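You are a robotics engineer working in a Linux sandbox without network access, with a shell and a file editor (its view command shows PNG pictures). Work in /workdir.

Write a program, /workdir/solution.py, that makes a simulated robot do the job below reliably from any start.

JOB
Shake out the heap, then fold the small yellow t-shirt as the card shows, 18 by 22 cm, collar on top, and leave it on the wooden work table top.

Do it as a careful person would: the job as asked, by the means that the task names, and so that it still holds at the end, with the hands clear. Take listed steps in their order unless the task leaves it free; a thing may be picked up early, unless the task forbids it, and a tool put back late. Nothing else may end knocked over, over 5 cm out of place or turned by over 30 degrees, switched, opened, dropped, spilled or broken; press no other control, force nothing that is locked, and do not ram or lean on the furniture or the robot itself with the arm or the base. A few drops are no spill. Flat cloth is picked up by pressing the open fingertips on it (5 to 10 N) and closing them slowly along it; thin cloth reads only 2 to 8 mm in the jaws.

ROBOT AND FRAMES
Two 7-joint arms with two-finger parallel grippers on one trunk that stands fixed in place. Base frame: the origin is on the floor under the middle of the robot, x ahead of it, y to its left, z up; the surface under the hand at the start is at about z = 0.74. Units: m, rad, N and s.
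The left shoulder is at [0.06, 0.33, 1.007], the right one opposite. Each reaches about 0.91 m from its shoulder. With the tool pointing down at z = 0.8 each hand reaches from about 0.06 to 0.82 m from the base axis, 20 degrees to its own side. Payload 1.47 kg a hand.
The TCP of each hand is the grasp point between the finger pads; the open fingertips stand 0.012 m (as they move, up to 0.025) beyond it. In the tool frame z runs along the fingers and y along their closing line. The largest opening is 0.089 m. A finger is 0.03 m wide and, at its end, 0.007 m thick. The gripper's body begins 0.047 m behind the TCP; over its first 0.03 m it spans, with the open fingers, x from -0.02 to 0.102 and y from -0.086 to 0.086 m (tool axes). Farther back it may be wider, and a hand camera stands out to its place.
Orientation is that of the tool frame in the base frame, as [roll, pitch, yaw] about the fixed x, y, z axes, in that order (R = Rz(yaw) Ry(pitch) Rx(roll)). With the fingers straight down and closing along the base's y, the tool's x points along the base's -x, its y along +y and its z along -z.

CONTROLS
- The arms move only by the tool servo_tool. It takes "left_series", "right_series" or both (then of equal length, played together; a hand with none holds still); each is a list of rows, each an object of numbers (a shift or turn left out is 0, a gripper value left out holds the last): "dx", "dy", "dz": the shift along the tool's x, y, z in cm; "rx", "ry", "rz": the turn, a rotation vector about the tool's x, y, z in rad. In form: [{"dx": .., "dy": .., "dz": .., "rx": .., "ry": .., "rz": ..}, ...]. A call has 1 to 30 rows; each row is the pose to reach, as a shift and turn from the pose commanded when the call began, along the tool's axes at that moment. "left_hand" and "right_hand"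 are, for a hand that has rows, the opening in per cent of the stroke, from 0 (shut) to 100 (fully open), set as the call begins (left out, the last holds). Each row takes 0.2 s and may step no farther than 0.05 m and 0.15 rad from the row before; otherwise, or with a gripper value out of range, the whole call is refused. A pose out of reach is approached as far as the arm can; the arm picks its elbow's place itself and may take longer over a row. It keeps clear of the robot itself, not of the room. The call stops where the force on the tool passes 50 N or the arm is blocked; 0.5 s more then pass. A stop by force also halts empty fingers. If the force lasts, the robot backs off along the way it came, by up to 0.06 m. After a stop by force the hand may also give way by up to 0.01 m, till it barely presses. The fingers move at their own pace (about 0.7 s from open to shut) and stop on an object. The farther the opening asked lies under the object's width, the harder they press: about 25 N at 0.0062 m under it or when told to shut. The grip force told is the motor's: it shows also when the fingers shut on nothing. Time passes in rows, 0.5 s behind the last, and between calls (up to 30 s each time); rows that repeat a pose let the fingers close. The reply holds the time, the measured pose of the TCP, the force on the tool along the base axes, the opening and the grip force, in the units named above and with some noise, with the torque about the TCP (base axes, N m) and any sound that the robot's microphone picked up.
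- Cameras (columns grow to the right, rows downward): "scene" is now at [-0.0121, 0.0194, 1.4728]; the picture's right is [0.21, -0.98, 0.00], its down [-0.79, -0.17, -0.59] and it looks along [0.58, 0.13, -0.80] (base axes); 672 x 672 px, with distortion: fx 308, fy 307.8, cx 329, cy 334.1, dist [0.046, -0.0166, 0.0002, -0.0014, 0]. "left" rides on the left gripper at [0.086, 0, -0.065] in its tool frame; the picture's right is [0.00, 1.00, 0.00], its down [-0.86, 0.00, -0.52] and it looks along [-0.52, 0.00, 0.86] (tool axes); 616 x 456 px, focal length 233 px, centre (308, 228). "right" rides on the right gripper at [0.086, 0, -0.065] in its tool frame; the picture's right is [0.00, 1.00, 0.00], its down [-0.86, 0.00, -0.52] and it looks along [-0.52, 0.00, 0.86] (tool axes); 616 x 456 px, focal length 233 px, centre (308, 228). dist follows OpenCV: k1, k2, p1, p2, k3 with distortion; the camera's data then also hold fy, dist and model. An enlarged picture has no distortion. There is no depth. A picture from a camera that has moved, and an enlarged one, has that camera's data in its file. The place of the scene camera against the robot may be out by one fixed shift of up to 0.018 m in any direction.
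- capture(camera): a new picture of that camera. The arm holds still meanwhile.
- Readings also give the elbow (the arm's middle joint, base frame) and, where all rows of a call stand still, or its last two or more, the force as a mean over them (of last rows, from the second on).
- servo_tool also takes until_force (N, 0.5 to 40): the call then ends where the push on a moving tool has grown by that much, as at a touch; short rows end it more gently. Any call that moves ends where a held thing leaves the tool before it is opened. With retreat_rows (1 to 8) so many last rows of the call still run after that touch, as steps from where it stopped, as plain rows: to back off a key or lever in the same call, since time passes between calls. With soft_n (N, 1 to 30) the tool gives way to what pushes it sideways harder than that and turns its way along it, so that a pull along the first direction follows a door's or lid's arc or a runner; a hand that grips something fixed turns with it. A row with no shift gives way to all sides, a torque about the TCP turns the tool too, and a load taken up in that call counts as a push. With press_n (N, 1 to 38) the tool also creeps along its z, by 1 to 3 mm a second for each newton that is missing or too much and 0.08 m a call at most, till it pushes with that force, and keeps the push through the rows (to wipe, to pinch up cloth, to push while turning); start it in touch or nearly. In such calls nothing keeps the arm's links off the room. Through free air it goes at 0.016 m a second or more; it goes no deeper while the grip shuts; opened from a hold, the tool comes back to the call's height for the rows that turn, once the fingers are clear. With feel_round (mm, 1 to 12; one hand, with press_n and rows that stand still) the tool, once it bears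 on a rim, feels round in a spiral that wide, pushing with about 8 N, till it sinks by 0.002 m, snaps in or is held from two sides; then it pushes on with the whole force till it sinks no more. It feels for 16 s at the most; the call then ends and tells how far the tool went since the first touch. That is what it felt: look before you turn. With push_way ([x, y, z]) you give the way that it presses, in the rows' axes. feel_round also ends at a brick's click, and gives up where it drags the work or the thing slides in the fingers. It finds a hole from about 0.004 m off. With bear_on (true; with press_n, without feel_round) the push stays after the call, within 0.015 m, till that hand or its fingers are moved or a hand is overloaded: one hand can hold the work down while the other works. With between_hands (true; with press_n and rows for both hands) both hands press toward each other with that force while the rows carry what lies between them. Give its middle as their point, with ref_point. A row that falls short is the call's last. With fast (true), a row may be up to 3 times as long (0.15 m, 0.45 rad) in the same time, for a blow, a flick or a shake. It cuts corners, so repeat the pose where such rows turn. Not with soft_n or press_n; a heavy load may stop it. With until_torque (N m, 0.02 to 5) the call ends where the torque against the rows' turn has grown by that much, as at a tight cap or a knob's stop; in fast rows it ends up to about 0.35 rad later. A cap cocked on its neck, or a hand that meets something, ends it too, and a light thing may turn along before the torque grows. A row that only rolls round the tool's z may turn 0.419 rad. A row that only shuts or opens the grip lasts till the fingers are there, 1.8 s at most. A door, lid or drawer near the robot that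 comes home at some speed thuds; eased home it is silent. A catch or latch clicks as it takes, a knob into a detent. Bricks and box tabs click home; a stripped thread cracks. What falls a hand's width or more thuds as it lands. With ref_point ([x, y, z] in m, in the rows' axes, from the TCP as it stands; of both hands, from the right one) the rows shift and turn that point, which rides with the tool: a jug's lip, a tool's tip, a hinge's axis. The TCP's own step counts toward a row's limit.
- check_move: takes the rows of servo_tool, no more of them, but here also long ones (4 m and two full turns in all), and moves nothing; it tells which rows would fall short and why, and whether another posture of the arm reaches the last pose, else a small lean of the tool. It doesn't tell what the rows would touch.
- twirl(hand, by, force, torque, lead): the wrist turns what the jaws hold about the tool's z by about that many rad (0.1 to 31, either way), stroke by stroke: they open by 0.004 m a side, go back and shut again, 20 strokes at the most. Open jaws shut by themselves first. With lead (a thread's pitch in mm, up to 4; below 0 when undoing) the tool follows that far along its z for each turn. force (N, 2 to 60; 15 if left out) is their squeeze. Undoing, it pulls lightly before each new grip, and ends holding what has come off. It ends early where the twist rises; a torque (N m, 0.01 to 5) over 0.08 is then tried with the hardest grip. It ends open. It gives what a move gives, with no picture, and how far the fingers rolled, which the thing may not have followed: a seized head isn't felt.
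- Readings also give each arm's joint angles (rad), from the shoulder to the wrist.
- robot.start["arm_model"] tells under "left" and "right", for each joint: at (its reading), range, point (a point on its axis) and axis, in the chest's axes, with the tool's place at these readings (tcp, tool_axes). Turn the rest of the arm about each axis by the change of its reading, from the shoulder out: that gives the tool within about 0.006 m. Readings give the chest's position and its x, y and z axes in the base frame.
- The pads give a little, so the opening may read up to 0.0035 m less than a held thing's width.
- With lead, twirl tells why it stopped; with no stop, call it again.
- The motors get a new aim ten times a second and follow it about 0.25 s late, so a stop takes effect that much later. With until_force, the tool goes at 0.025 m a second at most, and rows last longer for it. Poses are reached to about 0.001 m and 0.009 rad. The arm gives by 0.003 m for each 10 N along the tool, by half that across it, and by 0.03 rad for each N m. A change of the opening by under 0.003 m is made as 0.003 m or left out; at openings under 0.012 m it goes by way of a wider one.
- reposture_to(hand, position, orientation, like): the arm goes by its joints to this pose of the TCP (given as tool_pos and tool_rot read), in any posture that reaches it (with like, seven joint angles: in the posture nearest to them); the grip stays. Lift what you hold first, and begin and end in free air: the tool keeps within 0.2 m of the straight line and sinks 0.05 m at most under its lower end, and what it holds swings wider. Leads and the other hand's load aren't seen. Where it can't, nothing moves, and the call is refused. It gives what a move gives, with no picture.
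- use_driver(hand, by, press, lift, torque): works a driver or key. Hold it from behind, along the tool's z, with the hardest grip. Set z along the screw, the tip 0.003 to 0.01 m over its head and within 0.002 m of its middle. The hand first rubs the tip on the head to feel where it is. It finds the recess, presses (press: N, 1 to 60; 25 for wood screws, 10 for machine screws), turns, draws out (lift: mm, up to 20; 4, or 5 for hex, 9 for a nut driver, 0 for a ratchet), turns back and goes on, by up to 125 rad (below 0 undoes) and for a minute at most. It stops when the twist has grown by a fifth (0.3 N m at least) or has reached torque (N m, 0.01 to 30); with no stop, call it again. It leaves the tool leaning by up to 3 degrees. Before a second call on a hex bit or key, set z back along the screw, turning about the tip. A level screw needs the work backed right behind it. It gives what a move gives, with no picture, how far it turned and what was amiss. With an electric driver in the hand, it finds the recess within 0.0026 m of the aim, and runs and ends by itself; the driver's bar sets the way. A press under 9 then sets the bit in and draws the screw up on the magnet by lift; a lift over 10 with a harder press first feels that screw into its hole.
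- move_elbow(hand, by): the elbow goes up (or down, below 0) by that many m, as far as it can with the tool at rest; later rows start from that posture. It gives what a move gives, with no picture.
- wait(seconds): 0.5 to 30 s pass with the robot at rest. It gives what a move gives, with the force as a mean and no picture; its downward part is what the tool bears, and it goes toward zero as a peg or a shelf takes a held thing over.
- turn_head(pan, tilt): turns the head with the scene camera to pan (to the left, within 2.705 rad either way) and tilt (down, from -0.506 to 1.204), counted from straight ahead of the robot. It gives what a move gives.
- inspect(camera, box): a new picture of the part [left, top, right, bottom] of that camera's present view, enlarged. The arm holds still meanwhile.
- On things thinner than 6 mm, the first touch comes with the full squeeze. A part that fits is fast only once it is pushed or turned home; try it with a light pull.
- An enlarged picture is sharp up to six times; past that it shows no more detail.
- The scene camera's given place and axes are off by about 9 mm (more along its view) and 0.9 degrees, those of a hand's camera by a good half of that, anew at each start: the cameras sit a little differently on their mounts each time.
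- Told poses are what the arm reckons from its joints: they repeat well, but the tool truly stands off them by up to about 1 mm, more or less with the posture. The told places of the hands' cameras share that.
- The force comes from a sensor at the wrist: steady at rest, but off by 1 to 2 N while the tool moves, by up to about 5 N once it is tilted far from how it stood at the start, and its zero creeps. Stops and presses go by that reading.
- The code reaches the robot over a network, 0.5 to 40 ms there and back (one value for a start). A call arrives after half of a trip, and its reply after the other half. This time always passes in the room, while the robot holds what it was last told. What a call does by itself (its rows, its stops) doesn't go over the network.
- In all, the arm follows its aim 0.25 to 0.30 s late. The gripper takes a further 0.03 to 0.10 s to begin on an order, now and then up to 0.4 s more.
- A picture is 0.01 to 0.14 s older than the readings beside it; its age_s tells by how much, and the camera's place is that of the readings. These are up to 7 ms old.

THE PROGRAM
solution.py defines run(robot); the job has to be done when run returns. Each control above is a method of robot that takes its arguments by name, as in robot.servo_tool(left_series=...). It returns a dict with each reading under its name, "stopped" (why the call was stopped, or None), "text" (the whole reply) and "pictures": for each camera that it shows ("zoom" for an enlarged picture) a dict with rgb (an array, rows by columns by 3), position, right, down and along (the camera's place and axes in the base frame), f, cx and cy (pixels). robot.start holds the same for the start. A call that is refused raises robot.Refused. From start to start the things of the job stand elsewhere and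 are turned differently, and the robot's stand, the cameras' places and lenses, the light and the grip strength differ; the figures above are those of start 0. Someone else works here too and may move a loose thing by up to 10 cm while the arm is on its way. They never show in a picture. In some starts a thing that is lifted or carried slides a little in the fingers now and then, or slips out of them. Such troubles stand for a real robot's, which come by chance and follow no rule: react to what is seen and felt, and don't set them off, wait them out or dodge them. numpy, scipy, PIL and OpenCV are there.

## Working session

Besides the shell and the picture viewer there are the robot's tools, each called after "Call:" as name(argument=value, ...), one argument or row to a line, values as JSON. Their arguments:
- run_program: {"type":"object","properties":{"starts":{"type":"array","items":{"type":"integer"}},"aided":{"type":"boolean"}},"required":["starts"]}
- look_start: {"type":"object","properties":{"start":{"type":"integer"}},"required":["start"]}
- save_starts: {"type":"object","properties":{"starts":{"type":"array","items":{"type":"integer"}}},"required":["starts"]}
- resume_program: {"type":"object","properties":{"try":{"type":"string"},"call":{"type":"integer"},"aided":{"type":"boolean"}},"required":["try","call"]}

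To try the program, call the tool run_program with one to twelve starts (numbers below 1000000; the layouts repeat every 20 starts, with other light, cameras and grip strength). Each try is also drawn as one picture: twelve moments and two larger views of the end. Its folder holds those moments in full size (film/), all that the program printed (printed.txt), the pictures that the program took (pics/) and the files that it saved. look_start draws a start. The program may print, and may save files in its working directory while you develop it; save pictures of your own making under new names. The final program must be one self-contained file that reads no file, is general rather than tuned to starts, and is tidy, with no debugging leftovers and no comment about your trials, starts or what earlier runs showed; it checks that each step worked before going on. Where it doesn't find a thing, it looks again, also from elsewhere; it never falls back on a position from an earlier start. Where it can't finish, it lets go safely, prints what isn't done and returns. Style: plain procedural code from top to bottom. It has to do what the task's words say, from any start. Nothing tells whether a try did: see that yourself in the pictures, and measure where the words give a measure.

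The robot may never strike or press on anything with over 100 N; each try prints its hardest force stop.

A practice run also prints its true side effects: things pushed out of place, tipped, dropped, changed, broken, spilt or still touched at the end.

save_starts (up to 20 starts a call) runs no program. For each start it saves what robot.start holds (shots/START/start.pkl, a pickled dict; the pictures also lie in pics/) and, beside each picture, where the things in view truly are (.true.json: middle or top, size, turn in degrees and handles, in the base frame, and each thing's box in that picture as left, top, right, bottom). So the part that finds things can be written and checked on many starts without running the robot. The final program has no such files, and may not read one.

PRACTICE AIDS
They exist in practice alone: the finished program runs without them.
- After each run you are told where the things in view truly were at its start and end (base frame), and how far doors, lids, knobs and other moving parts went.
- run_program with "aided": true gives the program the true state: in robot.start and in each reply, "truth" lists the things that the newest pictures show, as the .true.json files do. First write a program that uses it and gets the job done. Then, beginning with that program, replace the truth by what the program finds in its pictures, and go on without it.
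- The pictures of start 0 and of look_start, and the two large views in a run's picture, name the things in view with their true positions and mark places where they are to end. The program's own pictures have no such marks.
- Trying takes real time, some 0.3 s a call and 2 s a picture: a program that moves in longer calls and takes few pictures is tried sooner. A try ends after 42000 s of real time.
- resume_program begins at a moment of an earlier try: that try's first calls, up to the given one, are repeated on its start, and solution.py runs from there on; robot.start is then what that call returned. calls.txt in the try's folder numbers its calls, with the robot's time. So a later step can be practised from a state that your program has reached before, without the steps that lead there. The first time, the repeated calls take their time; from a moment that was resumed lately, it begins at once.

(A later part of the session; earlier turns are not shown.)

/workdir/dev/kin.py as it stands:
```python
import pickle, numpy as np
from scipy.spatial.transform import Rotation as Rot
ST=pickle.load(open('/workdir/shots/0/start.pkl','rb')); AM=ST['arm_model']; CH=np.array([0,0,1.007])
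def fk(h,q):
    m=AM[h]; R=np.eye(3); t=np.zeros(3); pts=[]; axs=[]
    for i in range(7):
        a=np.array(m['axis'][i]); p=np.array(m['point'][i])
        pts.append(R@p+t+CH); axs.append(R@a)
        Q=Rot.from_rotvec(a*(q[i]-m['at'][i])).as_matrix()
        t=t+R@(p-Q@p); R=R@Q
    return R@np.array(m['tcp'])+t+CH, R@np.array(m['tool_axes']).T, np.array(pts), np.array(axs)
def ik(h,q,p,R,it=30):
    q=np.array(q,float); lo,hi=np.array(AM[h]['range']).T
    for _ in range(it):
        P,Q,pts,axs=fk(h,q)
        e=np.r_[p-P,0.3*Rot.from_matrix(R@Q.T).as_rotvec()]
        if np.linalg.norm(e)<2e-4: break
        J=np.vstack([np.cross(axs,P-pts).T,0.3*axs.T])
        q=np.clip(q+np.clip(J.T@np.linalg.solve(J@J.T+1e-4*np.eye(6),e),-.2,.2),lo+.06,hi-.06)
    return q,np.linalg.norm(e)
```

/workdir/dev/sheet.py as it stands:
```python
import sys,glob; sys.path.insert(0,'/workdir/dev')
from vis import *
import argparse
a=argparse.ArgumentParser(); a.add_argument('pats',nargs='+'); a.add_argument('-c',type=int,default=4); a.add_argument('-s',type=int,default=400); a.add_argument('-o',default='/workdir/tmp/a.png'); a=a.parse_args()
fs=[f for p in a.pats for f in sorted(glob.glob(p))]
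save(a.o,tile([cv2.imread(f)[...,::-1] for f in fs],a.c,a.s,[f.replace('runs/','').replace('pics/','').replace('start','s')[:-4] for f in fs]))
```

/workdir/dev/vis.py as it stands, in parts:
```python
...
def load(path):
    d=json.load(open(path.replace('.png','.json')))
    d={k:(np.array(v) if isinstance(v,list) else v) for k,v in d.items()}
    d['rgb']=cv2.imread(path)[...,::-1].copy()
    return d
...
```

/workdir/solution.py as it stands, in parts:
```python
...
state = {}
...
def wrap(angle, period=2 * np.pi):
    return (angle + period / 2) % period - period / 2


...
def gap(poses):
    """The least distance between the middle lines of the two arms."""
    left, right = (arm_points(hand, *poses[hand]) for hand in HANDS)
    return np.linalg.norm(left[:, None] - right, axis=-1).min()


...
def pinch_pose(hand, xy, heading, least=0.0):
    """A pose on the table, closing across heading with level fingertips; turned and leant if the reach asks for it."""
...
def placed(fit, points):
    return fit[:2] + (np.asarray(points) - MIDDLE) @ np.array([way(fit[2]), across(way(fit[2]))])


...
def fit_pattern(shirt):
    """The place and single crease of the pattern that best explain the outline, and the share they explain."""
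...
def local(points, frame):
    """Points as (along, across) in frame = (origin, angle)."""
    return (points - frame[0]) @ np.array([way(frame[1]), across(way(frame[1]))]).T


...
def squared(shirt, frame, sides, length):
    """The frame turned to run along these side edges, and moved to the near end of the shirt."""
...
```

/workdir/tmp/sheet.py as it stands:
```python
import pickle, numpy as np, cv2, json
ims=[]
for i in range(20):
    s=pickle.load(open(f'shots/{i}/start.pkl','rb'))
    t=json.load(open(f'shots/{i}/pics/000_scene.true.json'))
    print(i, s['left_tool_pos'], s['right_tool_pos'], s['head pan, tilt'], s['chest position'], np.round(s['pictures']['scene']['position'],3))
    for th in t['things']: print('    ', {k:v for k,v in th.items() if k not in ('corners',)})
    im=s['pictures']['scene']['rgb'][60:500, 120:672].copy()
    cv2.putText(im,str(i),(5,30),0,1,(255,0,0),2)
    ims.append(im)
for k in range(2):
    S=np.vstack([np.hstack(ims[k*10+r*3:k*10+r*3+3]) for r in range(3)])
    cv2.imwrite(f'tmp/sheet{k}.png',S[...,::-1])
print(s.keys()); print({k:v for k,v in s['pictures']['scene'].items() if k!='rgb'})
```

```bash
cd /workdir; ls runs/005_start0 runs/006_start3 runs/004_start2 | tr '\n' ' '; echo; sed -n '/^def run/,$p' runs/005_start0/solution.py; sed -n '/^def test/,$p' runs/006_start3/solution.py | head -60
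```

```text
runs/004_start2: calls.txt film film.png pics printed.txt solution.py  runs/005_start0: calls.txt d01_heap.jpg film film.png log.txt pics printed.txt solution.py  runs/006_start3: calls.txt d01_heap.jpg d02_hang.jpg d03_line.jpg d04_pair.jpg d05_diagonal.jpg d06_diag.jpg d07_pair.jpg d08_held.jpg d09_flat.jpg d10_flat.jpg film film.png log.txt pics printed.txt solution.py 
def run(robot):
    S.update(robot=robot, last=robot.start)
    n = which(robot)
    k = [0, 3, 4, 7, 11, 12, 1, 2, 5, 6, 8, 9].index(n)
    V.update(radial=k % 2, far=[0, 0, 2, 2, 6, 6][k % 6], hem_x=(k // 2) % 2, inward=(k + k // 4) % 2)
    log("start", n, time.strftime("%H:%M:%S"), V)
    ready(robot)
    unfold()
    log("end", time.strftime("%H:%M:%S"))
```

```bash
cd /workdir; python3 dev/sheet.py "runs/006_start[025]/d*.jpg" "runs/006_start3/d0[1-7]*.jpg" -c 7 -s 280 -o tmp/a.png; ls runs/006_start[025]/*.jpg | wc -l
```

```text
30
```

View /workdir/tmp/a.png

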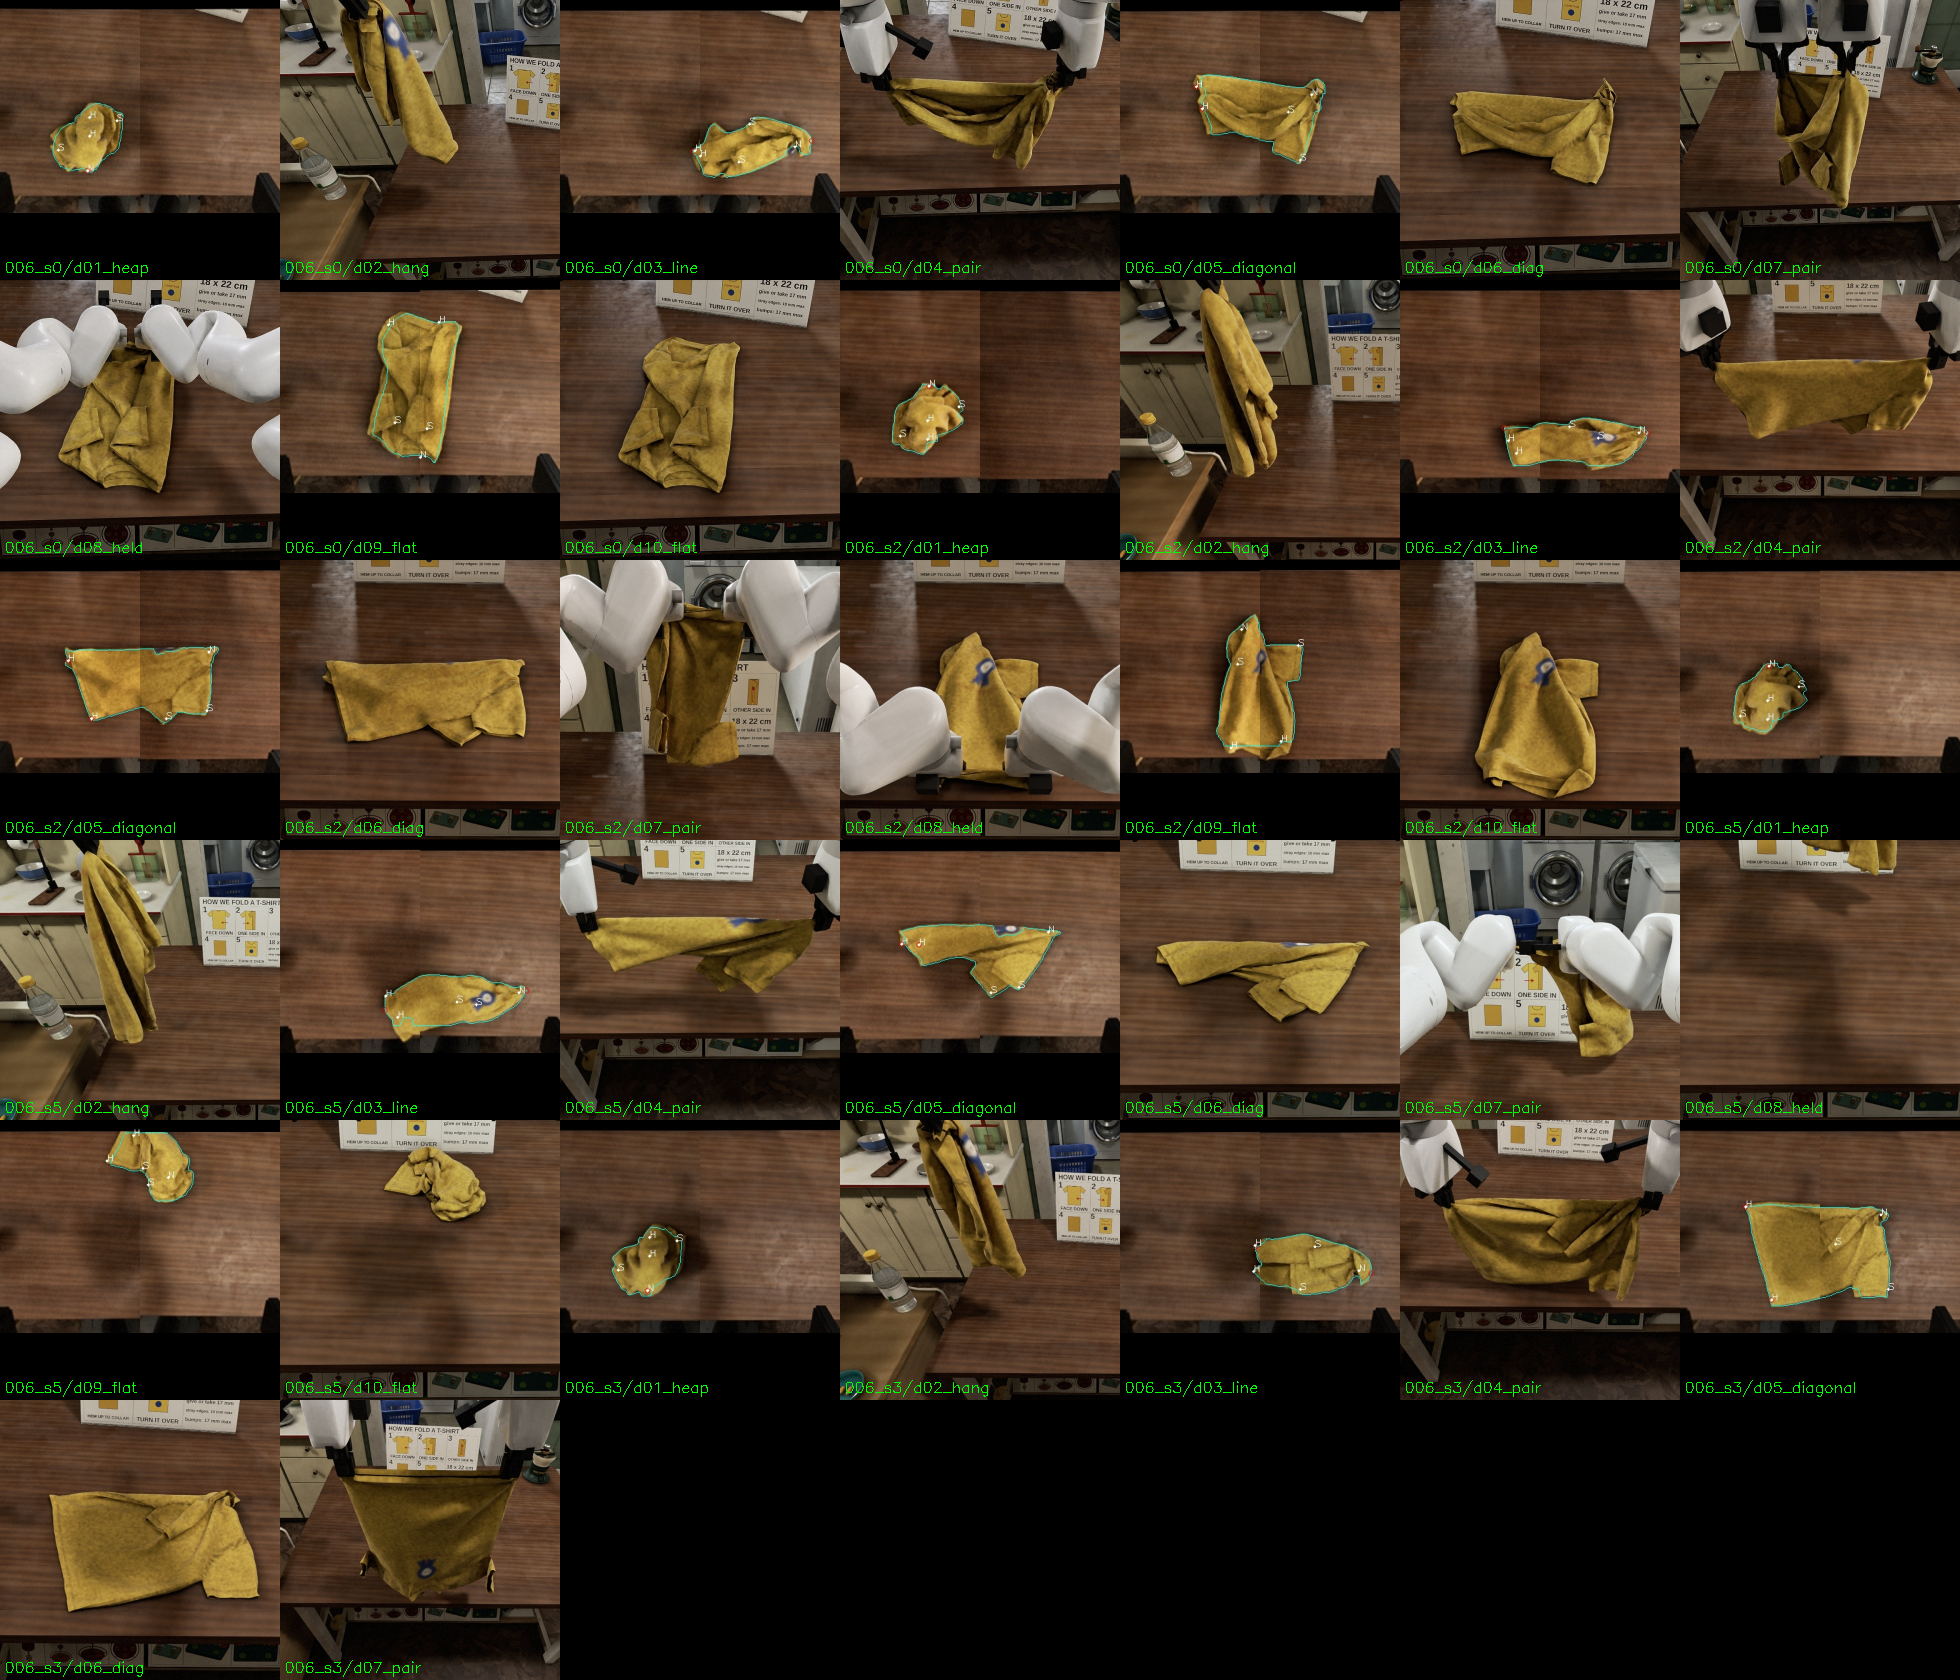

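```bash
cd /workdir; for f in runs/005*/log.txt; do echo $f $(grep -E "^start|^end" $f | cut -c1-20); done; for f in runs/006*/log.txt; do echo $f $(grep -E "^start|^end" $f | cut -c1-20); done; cat runs/007_start3/calls.txt | cut -c1-120 | sed -n '48,120p'
```

```text
runs/005_start0/log.txt start 0 07:01:53 {'r
runs/005_start1/log.txt start 1 07:00:17 {'r
runs/005_start11/log.txt start 11 07:00:18 {'
runs/005_start12/log.txt start 12 07:01:52 {'
runs/005_start2/log.txt start 2 07:01:45 {'r
runs/005_start3/log.txt start 3 07:01:56 {'r
runs/005_start4/log.txt start 4 07:01:52 {'r
runs/005_start5/log.txt start 5 07:00:16 {'r
runs/005_start6/log.txt start 6 07:01:37 {'r
runs/005_start7/log.txt start 7 07:00:15 {'r
runs/005_start8/log.txt start 8 07:00:17 {'r
runs/005_start9/log.txt start 9 07:00:07 {'r
runs/006_start0/log.txt start 0 08:05:22 {'r end 09:02:21
runs/006_start2/log.txt start 2 08:05:21 {'r end 09:00:10
runs/006_start3/log.txt start 3 08:05:21 {'r end 09:01:55
runs/006_start5/log.txt start 5 08:05:22 {'r end 09:00:13
48 76.6 s servo_tool
49 79.2 s servo_tool
50 80.8 s servo_tool
51 82.5 s reposture_to
52 83.7 s reposture_to
53 84.8 s turn_head
54 84.8 s capture
55 86.7 s servo_tool
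56 88.2 s servo_tool
57 88.2 s capture
58 88.3 s capture
59 90.1 s servo_tool
60 91.6 s servo_tool
61 91.6 s capture
62 91.7 s capture
63 92.5 s servo_tool
64 93.2 s servo_tool
65 93.3 s capture
66 93.3 s capture
67 95.7 s servo_tool
68 97.1 s servo_tool
69 98.4 s servo_tool
70 99.9 s servo_tool
71 102.2 s servo_tool
72 103.0 s servo_tool
73 103.7 s servo_tool
74 104.5 s servo_tool
75 106.4 s servo_tool
76 106.4 s inspect
77 106.4 s inspect
78 111.0 s servo_tool
79 113.6 s servo_tool
80 116.2 s servo_tool
81 117.7 s servo_tool
82 117.7 s capture
83 117.8 s capture
84 118.0 s inspect
85 120.1 s servo_tool
86 121.6 s servo_tool
87 123.0 s servo_tool
88 124.5 s servo_tool
89 127.2 s servo_tool
90 127.2 s inspect
91 129.4 s servo_tool
92 130.8 s servo_tool
93 131.5 s servo_tool
94 131.5 s capture
95 131.6 s capture
96 131.7 s inspect
97 134.2 s servo_tool
98 136.3 s servo_tool
99 137.7 s servo_tool
100 139.2 s servo_tool
```

```bash
cd /workdir; grep -v "        Q\|servo" runs/007_start3/log.txt | cut -c1-330; ls runs/007_start3
```

```text
start 09:54:23
   mount [-95.75, 59.25, 77.75, 58.5] [4.428, -3.697, -4.424, 0.336, 1.612, 1.492] 2.376
   mount [-95.75, 60.5, 102.0, 62.0] [-1.391, -1.007, 9.753, 1.072, -1.345, -3.469] 4.566
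look t 91.6 | l [0.62, 0.15, 1.1] F [0.4, -0.1, 0.0] w 0.0883 | r [0.619, -0.15, 1.101] F [0.0, 0.4, -0.1] w 0.0887
     T H [[0.884, -0.142, 0.754], [0.897, 0.143, 0.755]] S [[0.55, 0.192, 0.76], [0.547, -0.117, 0.755]] N [0.471, 0.0, 0.742] open 0.91 top 0.765 {}
edge 0.404
look t 93.2 | l [0.619, 0.15, 1.099] F [0.5, 0.0, 0.0] w 0.0883 | r [0.62, -0.15, 1.1] F [-0.4, 0.7, 0.4] w 0.0887
     T H [[0.884, -0.142, 0.754], [0.897, 0.143, 0.755]] S [[0.55, 0.192, 0.76], [0.547, -0.117, 0.755]] N [0.471, 0.0, 0.742] open 0.91 top 0.765 {}
  pressed t 98.4 | l [0.51, 0.153, 0.742] F [-0.1, 0.7, 4.9] w 0.0355 | r [0.505, -0.149, 0.743] F [-0.8, -0.2, 5.2] w 0.0359
     T H [[0.884, -0.142, 0.754], [0.897, 0.143, 0.755]] S [[0.55, 0.192, 0.76], [0.544, -0.118, 0.753]] N [0.471, 0.0, 0.742] open 0.91 top 0.765 {}
  closed t 99.9 | l [0.511, 0.153, 0.743] F [1.3, 0.0, 5.5] w 0.0021 | r [0.506, -0.149, 0.744] F [-0.3, -0.4, 6.7] w 0.0025
     T H [[0.873, -0.146, 0.754], [0.886, 0.14, 0.755]] S [[0.537, 0.192, 0.76], [0.53, -0.118, 0.752]] N [0.461, 0.0, 0.742] open 0.91 top 0.765 {}
  raised t 102.2 | l [0.423, 0.143, 1.162] F [0.0, -0.1, -0.4] w 0.0021 | r [0.423, -0.144, 1.162] F [0.2, 0.5, -0.1] w 0.0025
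     T H [[0.45, -0.142, 0.781], [0.413, 0.151, 0.776]] S [[0.462, 0.202, 1.101], [0.475, -0.183, 1.117]] N [0.381, -0.001, 1.114] open 0.18 top 1.172 {}
   half 0.151 pull 0.4
   half 0.159 pull 0.25
   half 0.167 pull 1.15
  shaken t 106.4 | l [0.424, 0.166, 1.166] F [0.1, -0.8, -0.3] w 0.0021 | r [0.424, -0.167, 1.166] F [0.0, 1.2, -0.3] w 0.0025
     T H [[0.438, -0.145, 0.784], [0.436, 0.149, 0.78]] S [[0.425, 0.238, 1.103], [0.451, -0.22, 1.098]] N [0.396, -0.002, 1.179] open 0.14 top 1.199 {}
   face: blue 0.0 yellow 0.897
  laid t 111.0 | l [0.805, 0.168, 0.758] F [0.2, 0.0, -0.3] w 0.0021 | r [0.806, -0.166, 0.759] F [0.1, 1.3, 0.2] w 0.0025
     T H [[0.436, -0.169, 0.742], [0.428, 0.154, 0.745]] S [[0.764, 0.246, 0.747], [0.763, -0.239, 0.747]] N [0.796, 0.001, 0.786] open 0.92 top 0.802 {}
  released t 113.6 | l [0.793, 0.17, 0.855] F [0.3, -0.1, 0.1] w 0.0485 | r [0.794, -0.168, 0.856] F [-0.2, 0.2, 0.0] w 0.0488
     T H [[0.438, -0.17, 0.742], [0.428, 0.154, 0.745]] S [[0.764, 0.247, 0.748], [0.771, -0.232, 0.747]] N [0.855, 0.008, 0.742] open 1.0 top 0.762 {}
look t 117.7 | l [0.618, 0.15, 1.101] F [0.4, -0.2, -0.1] w 0.0883 | r [0.62, -0.15, 1.101] F [-0.3, 0.1, -0.3] w 0.0887
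     T H [[0.438, -0.17, 0.742], [0.428, 0.154, 0.745]] S [[0.764, 0.247, 0.748], [0.771, -0.232, 0.747]] N [0.855, 0.008, 0.742] open 1.0 top 0.762 {}
frame [0.427, -0.008] 0.032
   L [0.165, 0.166, 0.166, 0.165, 0.164, 0.164, 0.163, 0.164, 0.164, 0.165, 0.164, 0.166, 0.205, 0.218, 0.234, 0.245, 0.255, 0.246, 0.213, 0.187, 0.134, 0.081]
   R [-0.161, -0.164, -0.165, -0.165, -0.166, -0.165, -0.165, -0.164, -0.164, -0.163, -0.164, -0.162, -0.203, -0.216, -0.228, -0.239, -0.248, -0.228, -0.205, -0.175, -0.126, -0.075]
   near [-0.003, -0.002, 0.001, 0.001, 0.0, 0.001, -0.001, -0.0, 0.001]
   far [0.428, 0.436, 0.441, 0.432, 0.428, 0.429, 0.436, 0.438, 0.429]
   side left u 0.014 edge 0.163 flap 0.048
   side right u 0.321 edge 0.246 flap 0.131
  pressed t 123.0 | l [0.457, -0.168, 0.746] F [-1.0, 0.4, 5.2] w 0.0359 | r [0.757, -0.24, 0.743] F [-1.6, 0.6, 5.6] w 0.0355
     T H [[0.44, -0.172, 0.742], [0.428, 0.154, 0.745]] S [[0.764, 0.247, 0.748], [0.772, -0.232, 0.745]] N [0.855, 0.008, 0.742] open 1.0 top 0.762 {}
  closed t 124.5 | l [0.459, -0.167, 0.747] F [-0.1, 1.1, 6.7] w 0.0025 | r [0.757, -0.239, 0.744] F [-1.1, 1.3, 6.1] w 0.0025
     T H [[0.449, -0.168, 0.741], [0.422, 0.137, 0.744]] S [[0.758, 0.239, 0.748], [0.771, -0.238, 0.744]] N [0.853, 0.001, 0.742] open 0.99 top 0.762 {}
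  folded t 127.2 | l [0.452, -0.067, 0.757] F [0.5, 0.6, -0.2] w 0.0025 | r [0.749, 0.022, 0.753] F [0.1, 0.1, 0.1] w 0.0025
     T H [[0.443, -0.07, 0.752], [0.422, 0.137, 0.744]] S [[0.758, 0.239, 0.748], [0.761, 0.023, 0.757]] N [0.854, 0.002, 0.742] open 0.76 top 0.782 {}
  released t 129.4 | l [0.436, -0.037, 0.849] F [0.2, 0.4, -0.3] w 0.0405 | r [0.732, 0.032, 0.85] F [0.0, 0.2, -0.1] w 0.0405
     T H [[0.438, -0.068, 0.752], [0.422, 0.137, 0.745]] S [[0.758, 0.239, 0.748], [0.748, 0.027, 0.756]] N [0.854, 0.002, 0.742] open 0.77 top 0.783 {}
look t 131.5 | l [0.62, 0.15, 1.1] F [0.3, -0.1, 0.1] w 0.0887 | r [0.621, -0.151, 1.102] F [0.1, 0.6, -0.4] w 0.0887
     T H [[0.438, -0.068, 0.752], [0.422, 0.137, 0.745]] S [[0.758, 0.239, 0.748], [0.748, 0.027, 0.755]] N [0.854, 0.002, 0.742] open 0.77 top 0.783 {}
   L [0.151, 0.15, 0.152, 0.151, 0.15, 0.152, 0.151, 0.152, 0.154, 0.155, 0.155, 0.156, 0.201, 0.214, 0.228, 0.241, 0.247, 0.23, 0.201, 0.169, 0.122, 0.069]
   R [-0.111, -0.112, -0.113, -0.113, -0.112, -0.111, -0.111, -0.11, -0.108, -0.107, -0.108, -0.106, -0.105, -0.104, -0.102, -0.101, -0.102, -0.1, -0.099, -0.098, -0.094, -0.081]
   near [-0.007, -0.006, 0.001, -0.001, -0.002, -0.003, -0.003, -0.004, -0.003]
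   far [0.43, 0.444, 0.437, 0.43, 0.426, 0.429, 0.436, 0.432, 0.425]
frame [0.425, -0.008] 0.078 0.116
   side right u 0.017 edge 0.15 flap 0.061
   side left u 0.326 edge 0.228 flap 0.139
  pressed t 137.7 | l [0.734, 0.239, 0.742] F [-1.3, -0.4, 6.5] w 0.0355 | r [0.44, 0.141, 0.748] F [-1.3, -0.3, 5.8] w 0.0365
     T H [[0.438, -0.068, 0.752], [0.425, 0.139, 0.742]] S [[0.76, 0.239, 0.746], [0.748, 0.027, 0.756]] N [0.854, 0.002, 0.742] open 0.77 top 0.783 {}
Traceback (most recent call last):
  File "solution.py", line 1001, in run
    (test if robot.start["time"] > 1 else test_spread)(robot)
    ~~~~~~~~~~~~~~~~~~~~~~~~~~~~~~~~~~~~~~~~~~~~~~~~~~^^^^^^^
  File "solution.py", line 949, in test
    fold_side(shirt, frame, 1, WIDTH - done)
    ~~~~~~~~~^^^^^^^^^^^^^^^^^^^^^^^^^^^^^^^
  File "solution.py", line 780, in fold_side
    pinch(poses)
    ~~~~~^^^^^^^
  File "solution.py", line 215, in pinch
    play({hand: [(tip(hand) + axes_of(hand)[:, 0] * 0.0002 * k, axes_of(hand)) for k in (1, 2, 1)]
    ~~~~^^^^^^^^^^^^^^^^^^^^^^^^^^^^^^^^^^^^^^^^^^^^^^^^^^^^^^^^^^^^^^^^^^^^^^^^^^^^^^^^^^^^^^^^^^
  File "solution.py", line 156, in play
    raise Trouble("a hand has no cloth in it")
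<run_path>.Trouble: a hand has no cloth in it

end 10:07:17
calls.txt
d01_flat.jpg
d02_pair.jpg
d03_face.jpg
d04_flat.jpg
d05_flat.jpg
d06_side.jpg
d07_side_held.jpg
d08_one.jpg
d09_side.jpg
film
film.png
log.txt
m01_flat.npz
m04_flat.npz
m06_side.npz
m09_side.npz
pics
printed.txt
solution.py
```

```bash
cd /workdir; ls runs/007_start3/film; python3 dev/sheet.py "runs/007_start3/d0[5789]*.jpg" -c 2 -s 760 -o tmp/a.png
```

```text
00_0s.png
01_13s.png
02_26s.png
03_43s.png
04_56s.png
05_69s.png
06_79s.png
07_85s.png
08_96s.png
09_118s.png
10_132s.png
11_139s.png
```

View /workdir/tmp/a.png

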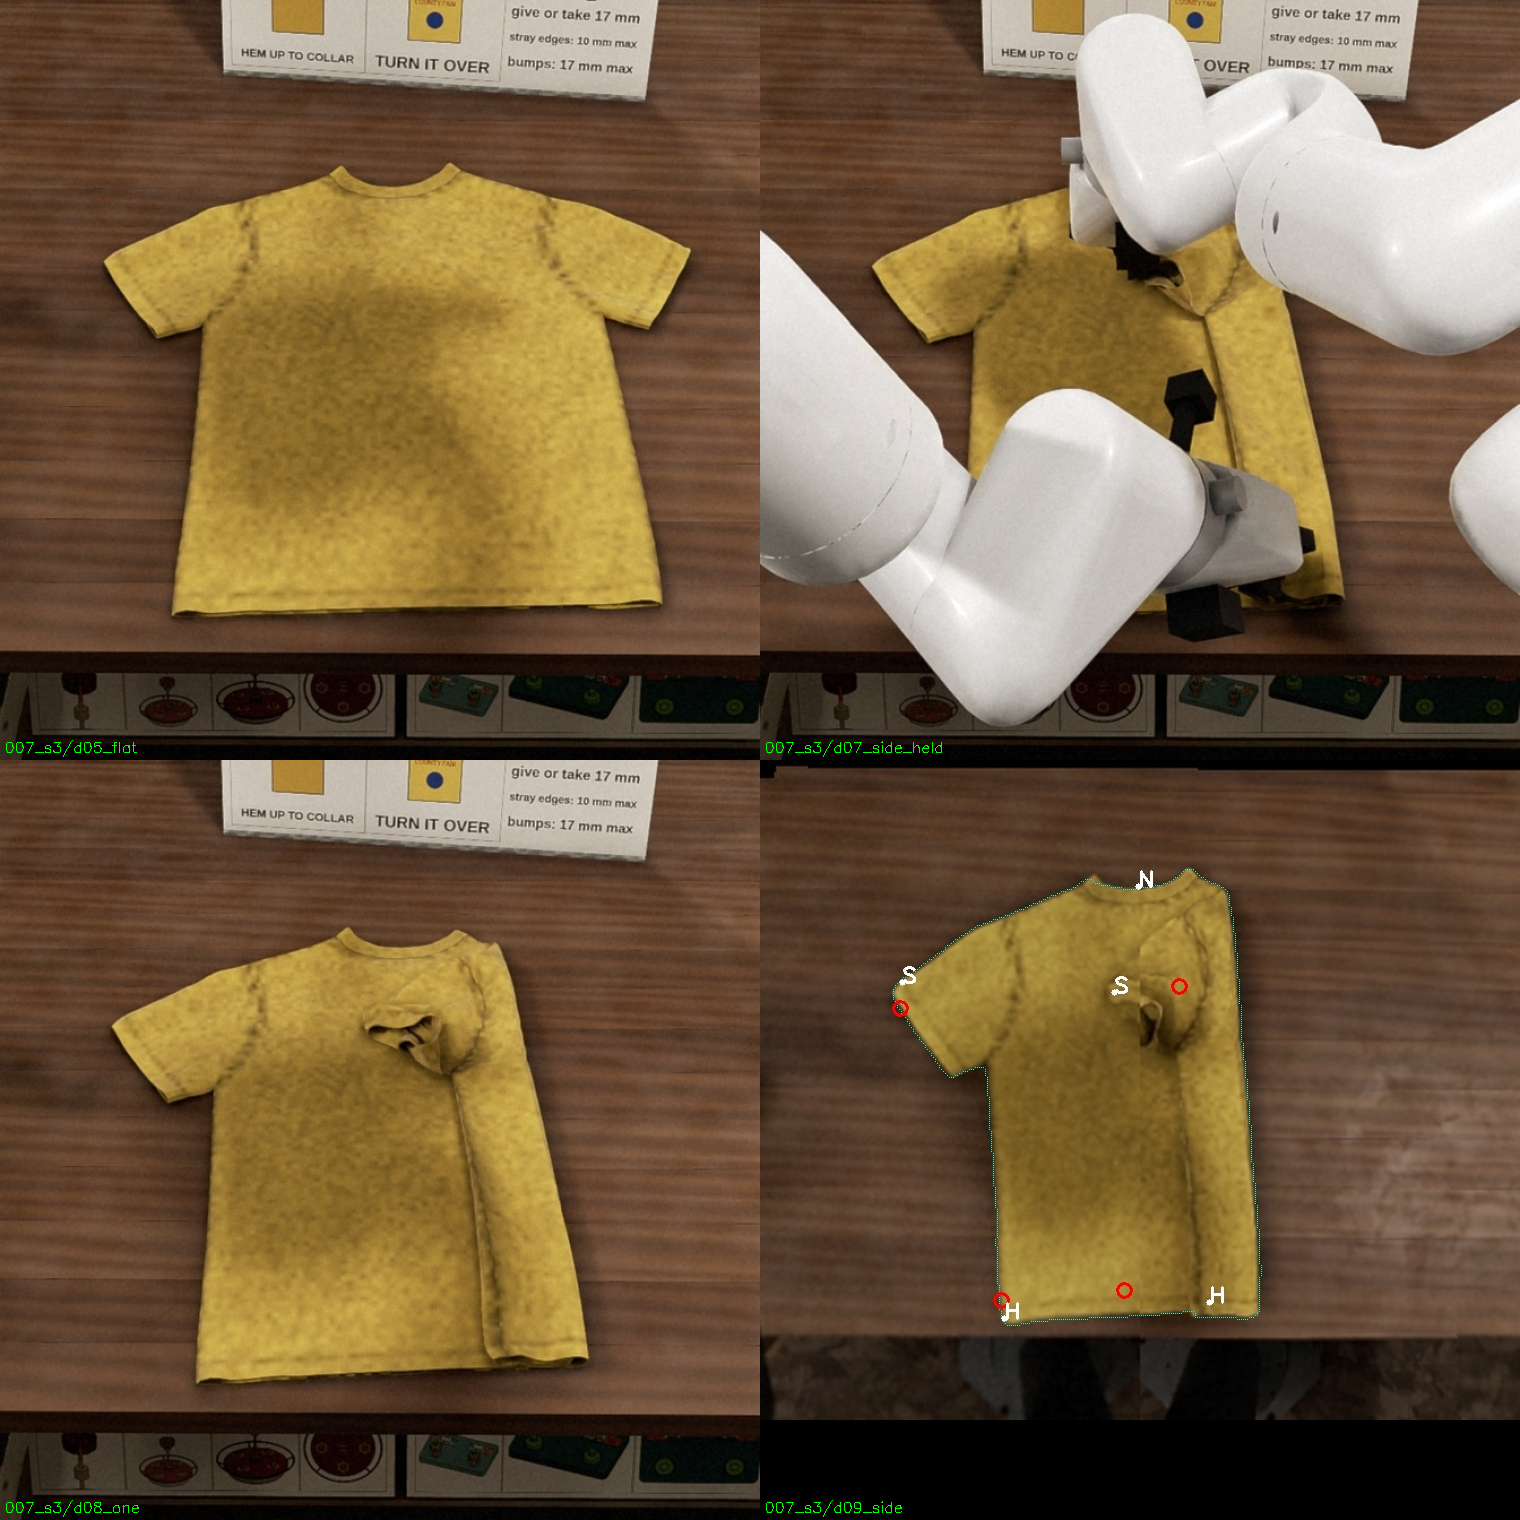

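View /workdir/runs/007_start3/film.png

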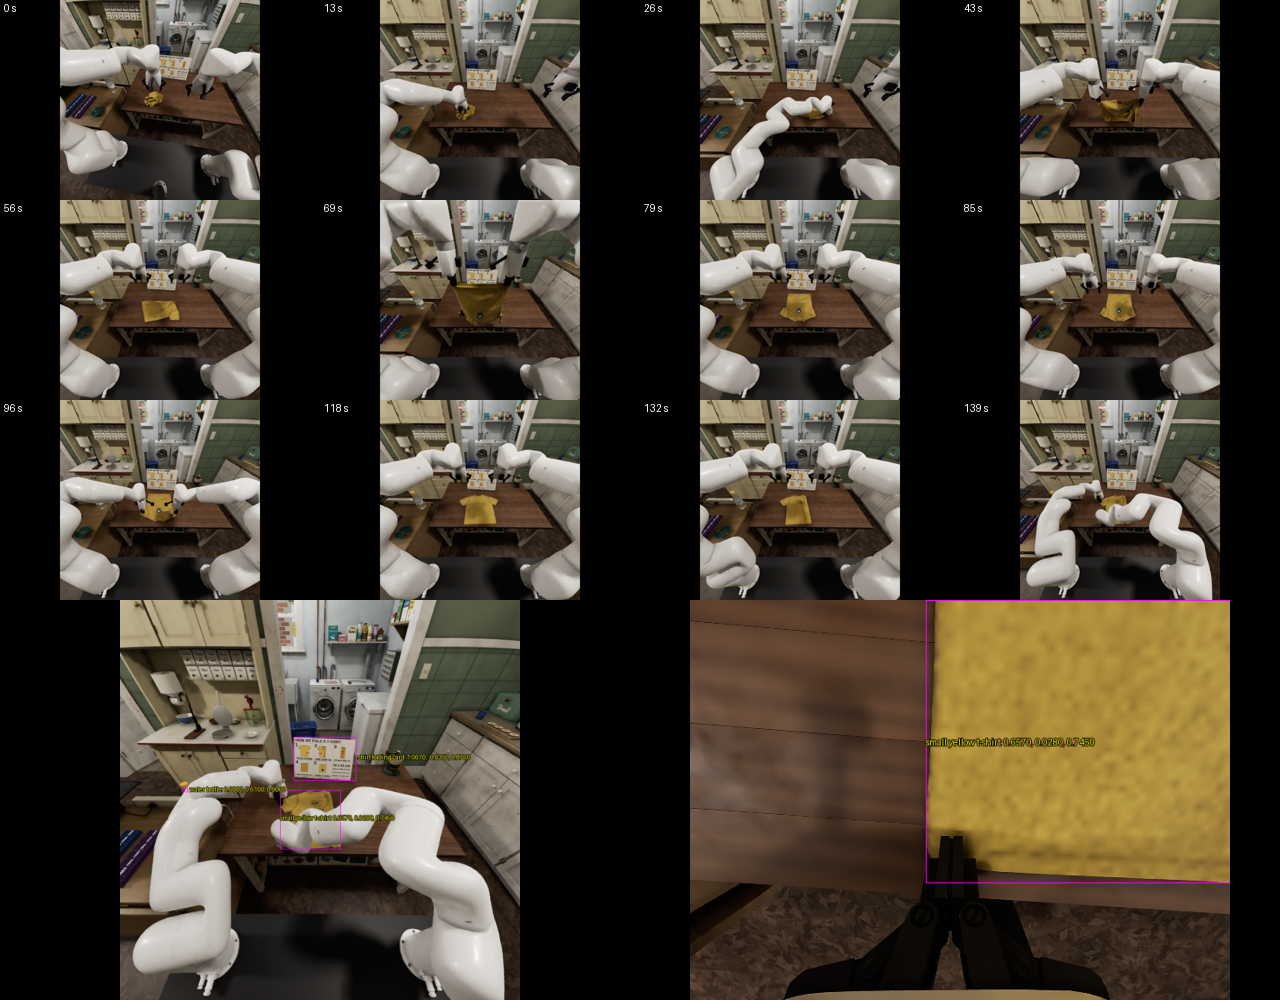

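```bash
cd /workdir; python3 -c "
import cv2,numpy as np
o=[]
for f in ('d07_side_held','d08_one'):
    a=cv2.imread('runs/007_start3/%s.jpg'%f); h=a.shape[0]; print(a.shape)
    o.append(cv2.resize(a[int(h*.2):int(h*.5),int(h*.42):int(h*.72)],(700,700),interpolation=cv2.INTER_CUBIC))
cv2.imwrite('tmp/a.png',np.hstack(o))"; ls runs/007_start3/pics | tail -12; cat runs/007_start3/printed.txt | tail -20
```

```text
(672, 672, 3)
(672, 672, 3)
103_right.json
103_right.png
104_zoom.json
104_zoom.png
111_zoom.json
111_zoom.png
116_left.json
116_left.png
117_right.json
117_right.png
118_zoom.json
118_zoom.png
CRASH
```

View /workdir/tmp/a.png

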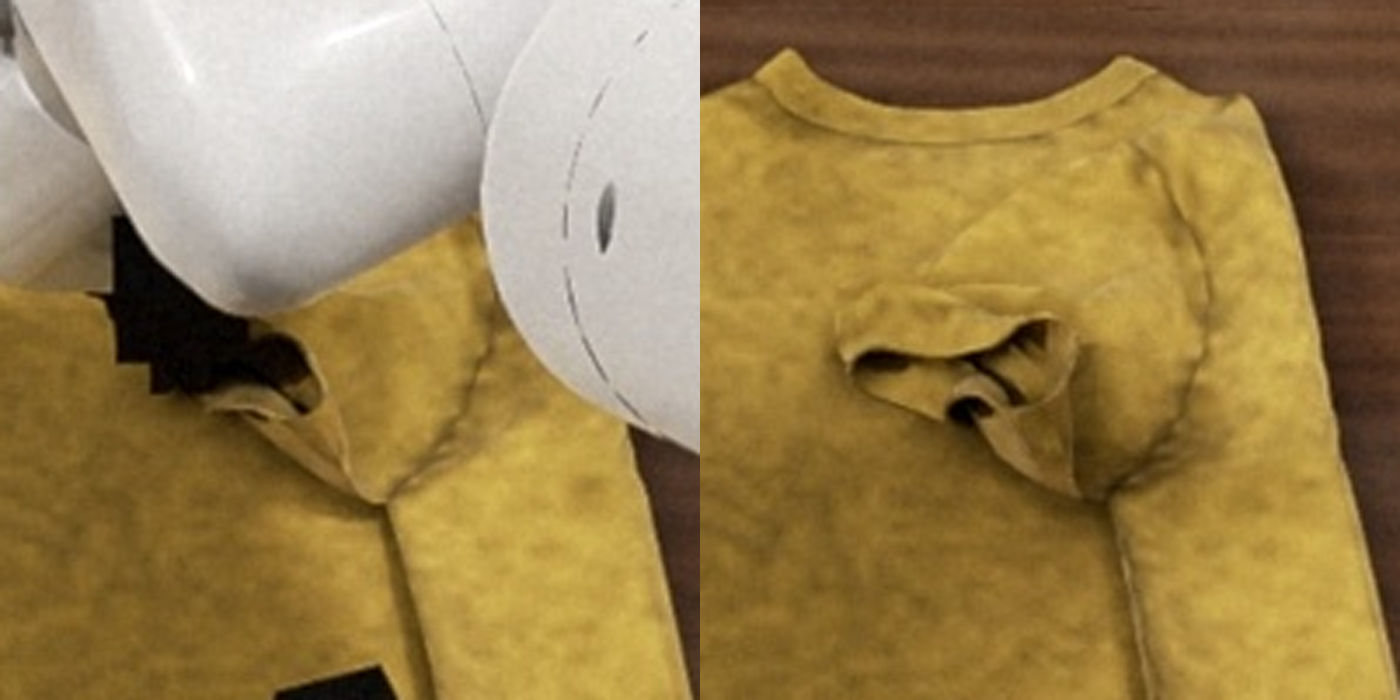

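```bash
cd /workdir; cat tmp/t1.py; cat dev/fake2.py | head -70; cat > tmp/t5.py <<'E'
import sys,os; os.chdir('/workdir/tmp'); sys.path.insert(0,'/workdir')
from solution import *
state.update(table=0.74)
for f in ('007_start3/m04_flat','008_start0/m12_last'):
    z=np.load('/workdir/runs/%s.npz'%f); s=dict(mask=z['mask'],outline=z['outline'])
    fit,q=fit_pattern(s)
    fr=squared(s,(placed(fit,(0,0)),wrap(fit[2])),(1,-1),0.22)
    p=local(s['outline'],fr).astype(np.float32)
    print(np.round(cv2.approxPolyDP(p[:,None],0.003,True)[:,0],3).tolist())
fr=(np.array([0.43,0]),0.0)
for lean in (0,0.1,0.2,0.32):
    print(lean,[round(gap({'left':pinch_pose('left',np.array([0.45,-0.16]),0,lean),'right':pinch_pose('right',np.array([0.765,-0.24]),0)}),3)], np.round(pinch_pose('right',np.array([0.765,-0.24]),0)[1][:,2],2))
E
python3 tmp/t5.py
```

```text
import sys,os; sys.path.insert(0,'/workdir/dev'); os.chdir('/workdir/tmp/fake'); os.system('rm -f *.jpg *.npz')
from fake2 import *
G={}; exec(open('/workdir/solution.py').read(),G)
P=G['PATTERN']; rect=lambda a,b,c,d:[(a,c),(b,c),(b,d),(a,d)]
x1=P+(0.438,0); one=x1.copy(); one[:,1]=np.maximum(one[:,1],-0.09); one[:,1]-=0.016
swap=np.c_[0.646+P[:,1],0.33-P[:,0]]
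sc=Shapes([(0.9,0)-P,swap,x1,one,dict(cloth=[rect(.438,.883,-.09,.09)],held=[rect(.5,.76,-.09,.09)]),rect(.54,.76,-.09,.09),rect(.54,.76,-.09,.09)],[1])
swap[:,1]*= (1 if len(sys.argv)<2 else -1)
r=Fake(3,sc); r.start["time"]=5; G['run'](r); print(r.t,r.calls)
"""A stand-in robot: checks the rows' limits, reach and joint ranges, and draws given shapes as the shirt."""
import sys, os, pickle, numpy as np, cv2
sys.path.insert(0,'/workdir/dev')
from scipy.spatial.transform import Rotation as Rot
import kin, vis, fake
class Fake(fake.Fake):
    def set(s,h,p,R,tag=''):
        fake.Fake.set(s,h,p,R)
        lo,hi=np.array(kin.AM[h]['range']).T
        if ((s.q[h]<lo+.1)|(s.q[h]>hi-.1)).any(): print('  LIMIT',s.calls,h,np.round(p,3),np.round(s.q[h],2))
        P=[]
        for k in ('left','right'):
            t,Q,pts,_=kin.fk(k,s.q[k]); J=[pts[3],pts[5],pts[6],t-Q[:,2]*0.075,t-Q[:,2]*0.075+Q[:,0]*0.065]
            P.append(np.vstack([np.linspace(a,b,8) for a,b in zip(J,J[1:])]))
        s.gap=min(getattr(s,'gap',9),np.linalg.norm(P[0][:,None]-P[1],axis=-1).min())
    def out(s):
        if getattr(s,'gap',9)<0.15: print('  gap',s.calls,round(s.gap,3),np.round(s.r['left_tool_pos'],2),np.round(s.r['right_tool_pos'],2))
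        s.gap=9
        r=fake.Fake.out(s)
        if getattr(s,'touch',0): r['stopped']='touch'; s.touch=0
        return r
    def servo_tool(s,**a):
        s.touch='until_force' in a
        return fake.Fake.servo_tool(s,**a)
    def capture(s,camera):
        return {'pictures':{camera:s.cam(camera)}}
    def inspect(s,camera,box):
        im=np.zeros((100,100,3),np.uint8); im[:]=(190,160,60)
        if box[2]-box[0]<130 and s.scene.faces and s.scene.faces.pop(0): im[40:60,40:60]=(40,50,120)
        return {'pictures':{'zoom':{'rgb':im}}}
class Shapes(fake.Polys):
    def __init__(s,shapes,faces=()): fake.Polys.__init__(s,shapes); s.faces=list(faces); s.held={}
    def truth(s): return []
    def moved(s,r,a):
        fake.Polys.moved(s,r,a); s.r=r
    def render(s,pic):
        im=np.zeros((456,616,3),np.uint8); im[:]=(40,30,25)
        def fill(P,col,z=0.745):
            P=np.array(P,float); P=np.vstack([np.linspace(a,b,20) for a,b in zip(P,np.roll(P,-1,0))]); P=np.c_[P,np.full(len(P),z)]
            P=P[(P-pic['position'])@pic['along']>0.02]
            if len(P)>2: cv2.fillPoly(im,[np.round(vis.project(pic,P)).astype(np.int32)],col)
        fill([(0.403,-.7),(0.403,.49),(1.2,.49),(1.2,-.7)],(130,85,60),0.74)
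        shape=s.polys[s.i]
        if isinstance(shape,dict):
            for P in shape['held' if s.shut and 'held' in shape else 'cloth']: fill(P,(190,160,60))
            for P in shape.get('ink',[]): fill(P,(40,50,120))
        else: fill(shape,(190,160,60))
        for k in (-1,1): cv2.fillPoly(im,[np.array([(308+k*90,320),(308+k*106,281),(308+k*122,281),(308+k*220,400),(308+k*130,400)],np.int32)],(15,15,15))
        return im
[[0.3310000002384186, -0.24699999392032623], [0.3709999918937683, -0.20200000703334808], [0.38600000739097595, -0.17800000309944153], [0.42500001192092896, -0.07999999821186066], [0.4440000057220459, -0.05000000074505806], [0.4269999861717224, -0.006000000052154064], [0.42800000309944153, 0.024000000208616257], [0.4390000104904175, 0.0560000017285347], [0.4169999957084656, 0.10499999672174454], [0.3970000147819519, 0.16899999976158142], [0.35100001096725464, 0.2409999966621399], [0.33899998664855957, 0.2529999911785126], [0.3230000138282776, 0.25200000405311584], [0.2540000081062317, 0.20600000023841858], [0.24899999797344208, 0.19599999487400055], [0.25699999928474426, 0.17800000309944153], [0.2540000081062317, 0.164000004529953], [0.13600000739097595, 0.16200000047683716], [0.014000000432133675, 0.16599999368190765], [0.0020000000949949026, 0.16200000047683716], [-0.0020000000949949026, -0.15600000321865082], [0.014000000432133675, -0.16200000047683716], [0.08799999952316284, -0.16500000655651093], [0.25600001215934753, -0.16200000047683716], [0.257999986410141, -0.1720000058412552], [0.24899999797344208, -0.20000000298023224], [0.3149999976158142, -0.24199999868869781]]
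[[0.35100001096725464, 0.24199999868869781], [0.3409999907016754, 0.24400000274181366], [0.28999999165534973, 0.20999999344348907], [0.2639999985694885, 0.20200000703334808], [0.2590000033378601, 0.19499999284744263], [0.26499998569488525, 0.1720000058412552], [0.2639999985694885, 0.1550000011920929], [0.0560000017285347, 0.1589999943971634], [0.032999999821186066, 0.164000004529953], [0.010999999940395355, 0.16300000250339508], [0.00800000037997961, 0.1589999943971634], [0.0, 0.0729999989271164], [0.0020000000949949026, -0.11299999803304672], [0.009999999776482582, -0.1589999943971634], [0.01600000075995922, -0.16500000655651093], [0.07000000029802322, -0.1589999943971634], [0.25200000405311584, -0.15700000524520874], [0.257999986410141, -0.16099999845027924], [0.25699999928474426, -0.17900000512599945], [0.27300000190734863, -0.18799999356269836], [0.3179999887943268, -0.23100000619888306], [0.328000009059906, -0.23100000619888306], [0.34200000762939453, -0.22200000286102295], [0.4020000100135803, -0.15600000321865082], [0.43299999833106995, -0.0729999989271164], [0.4449999928474426, -0.054999999701976776], [0.43799999356269836, -0.027000000700354576], [0.43700000643730164, 0.008999999612569809], [0.44600000977516174, 0.04100000113248825], [0.43700000643730164, 0.05299999937415123], [0.4090000092983246, 0.12800000607967377], [0.3970000147819519, 0.17399999499320984]]
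0 [np.float64(0.13)] [ 0.08  0.   -1.  ]
0.1 [np.float64(0.138)] [ 0.08  0.   -1.  ]
0.2 [np.float64(0.144)] [ 0.08  0.   -1.  ]
0.32 [np.float64(0.157)] [ 0.08  0.   -1.  ]
```

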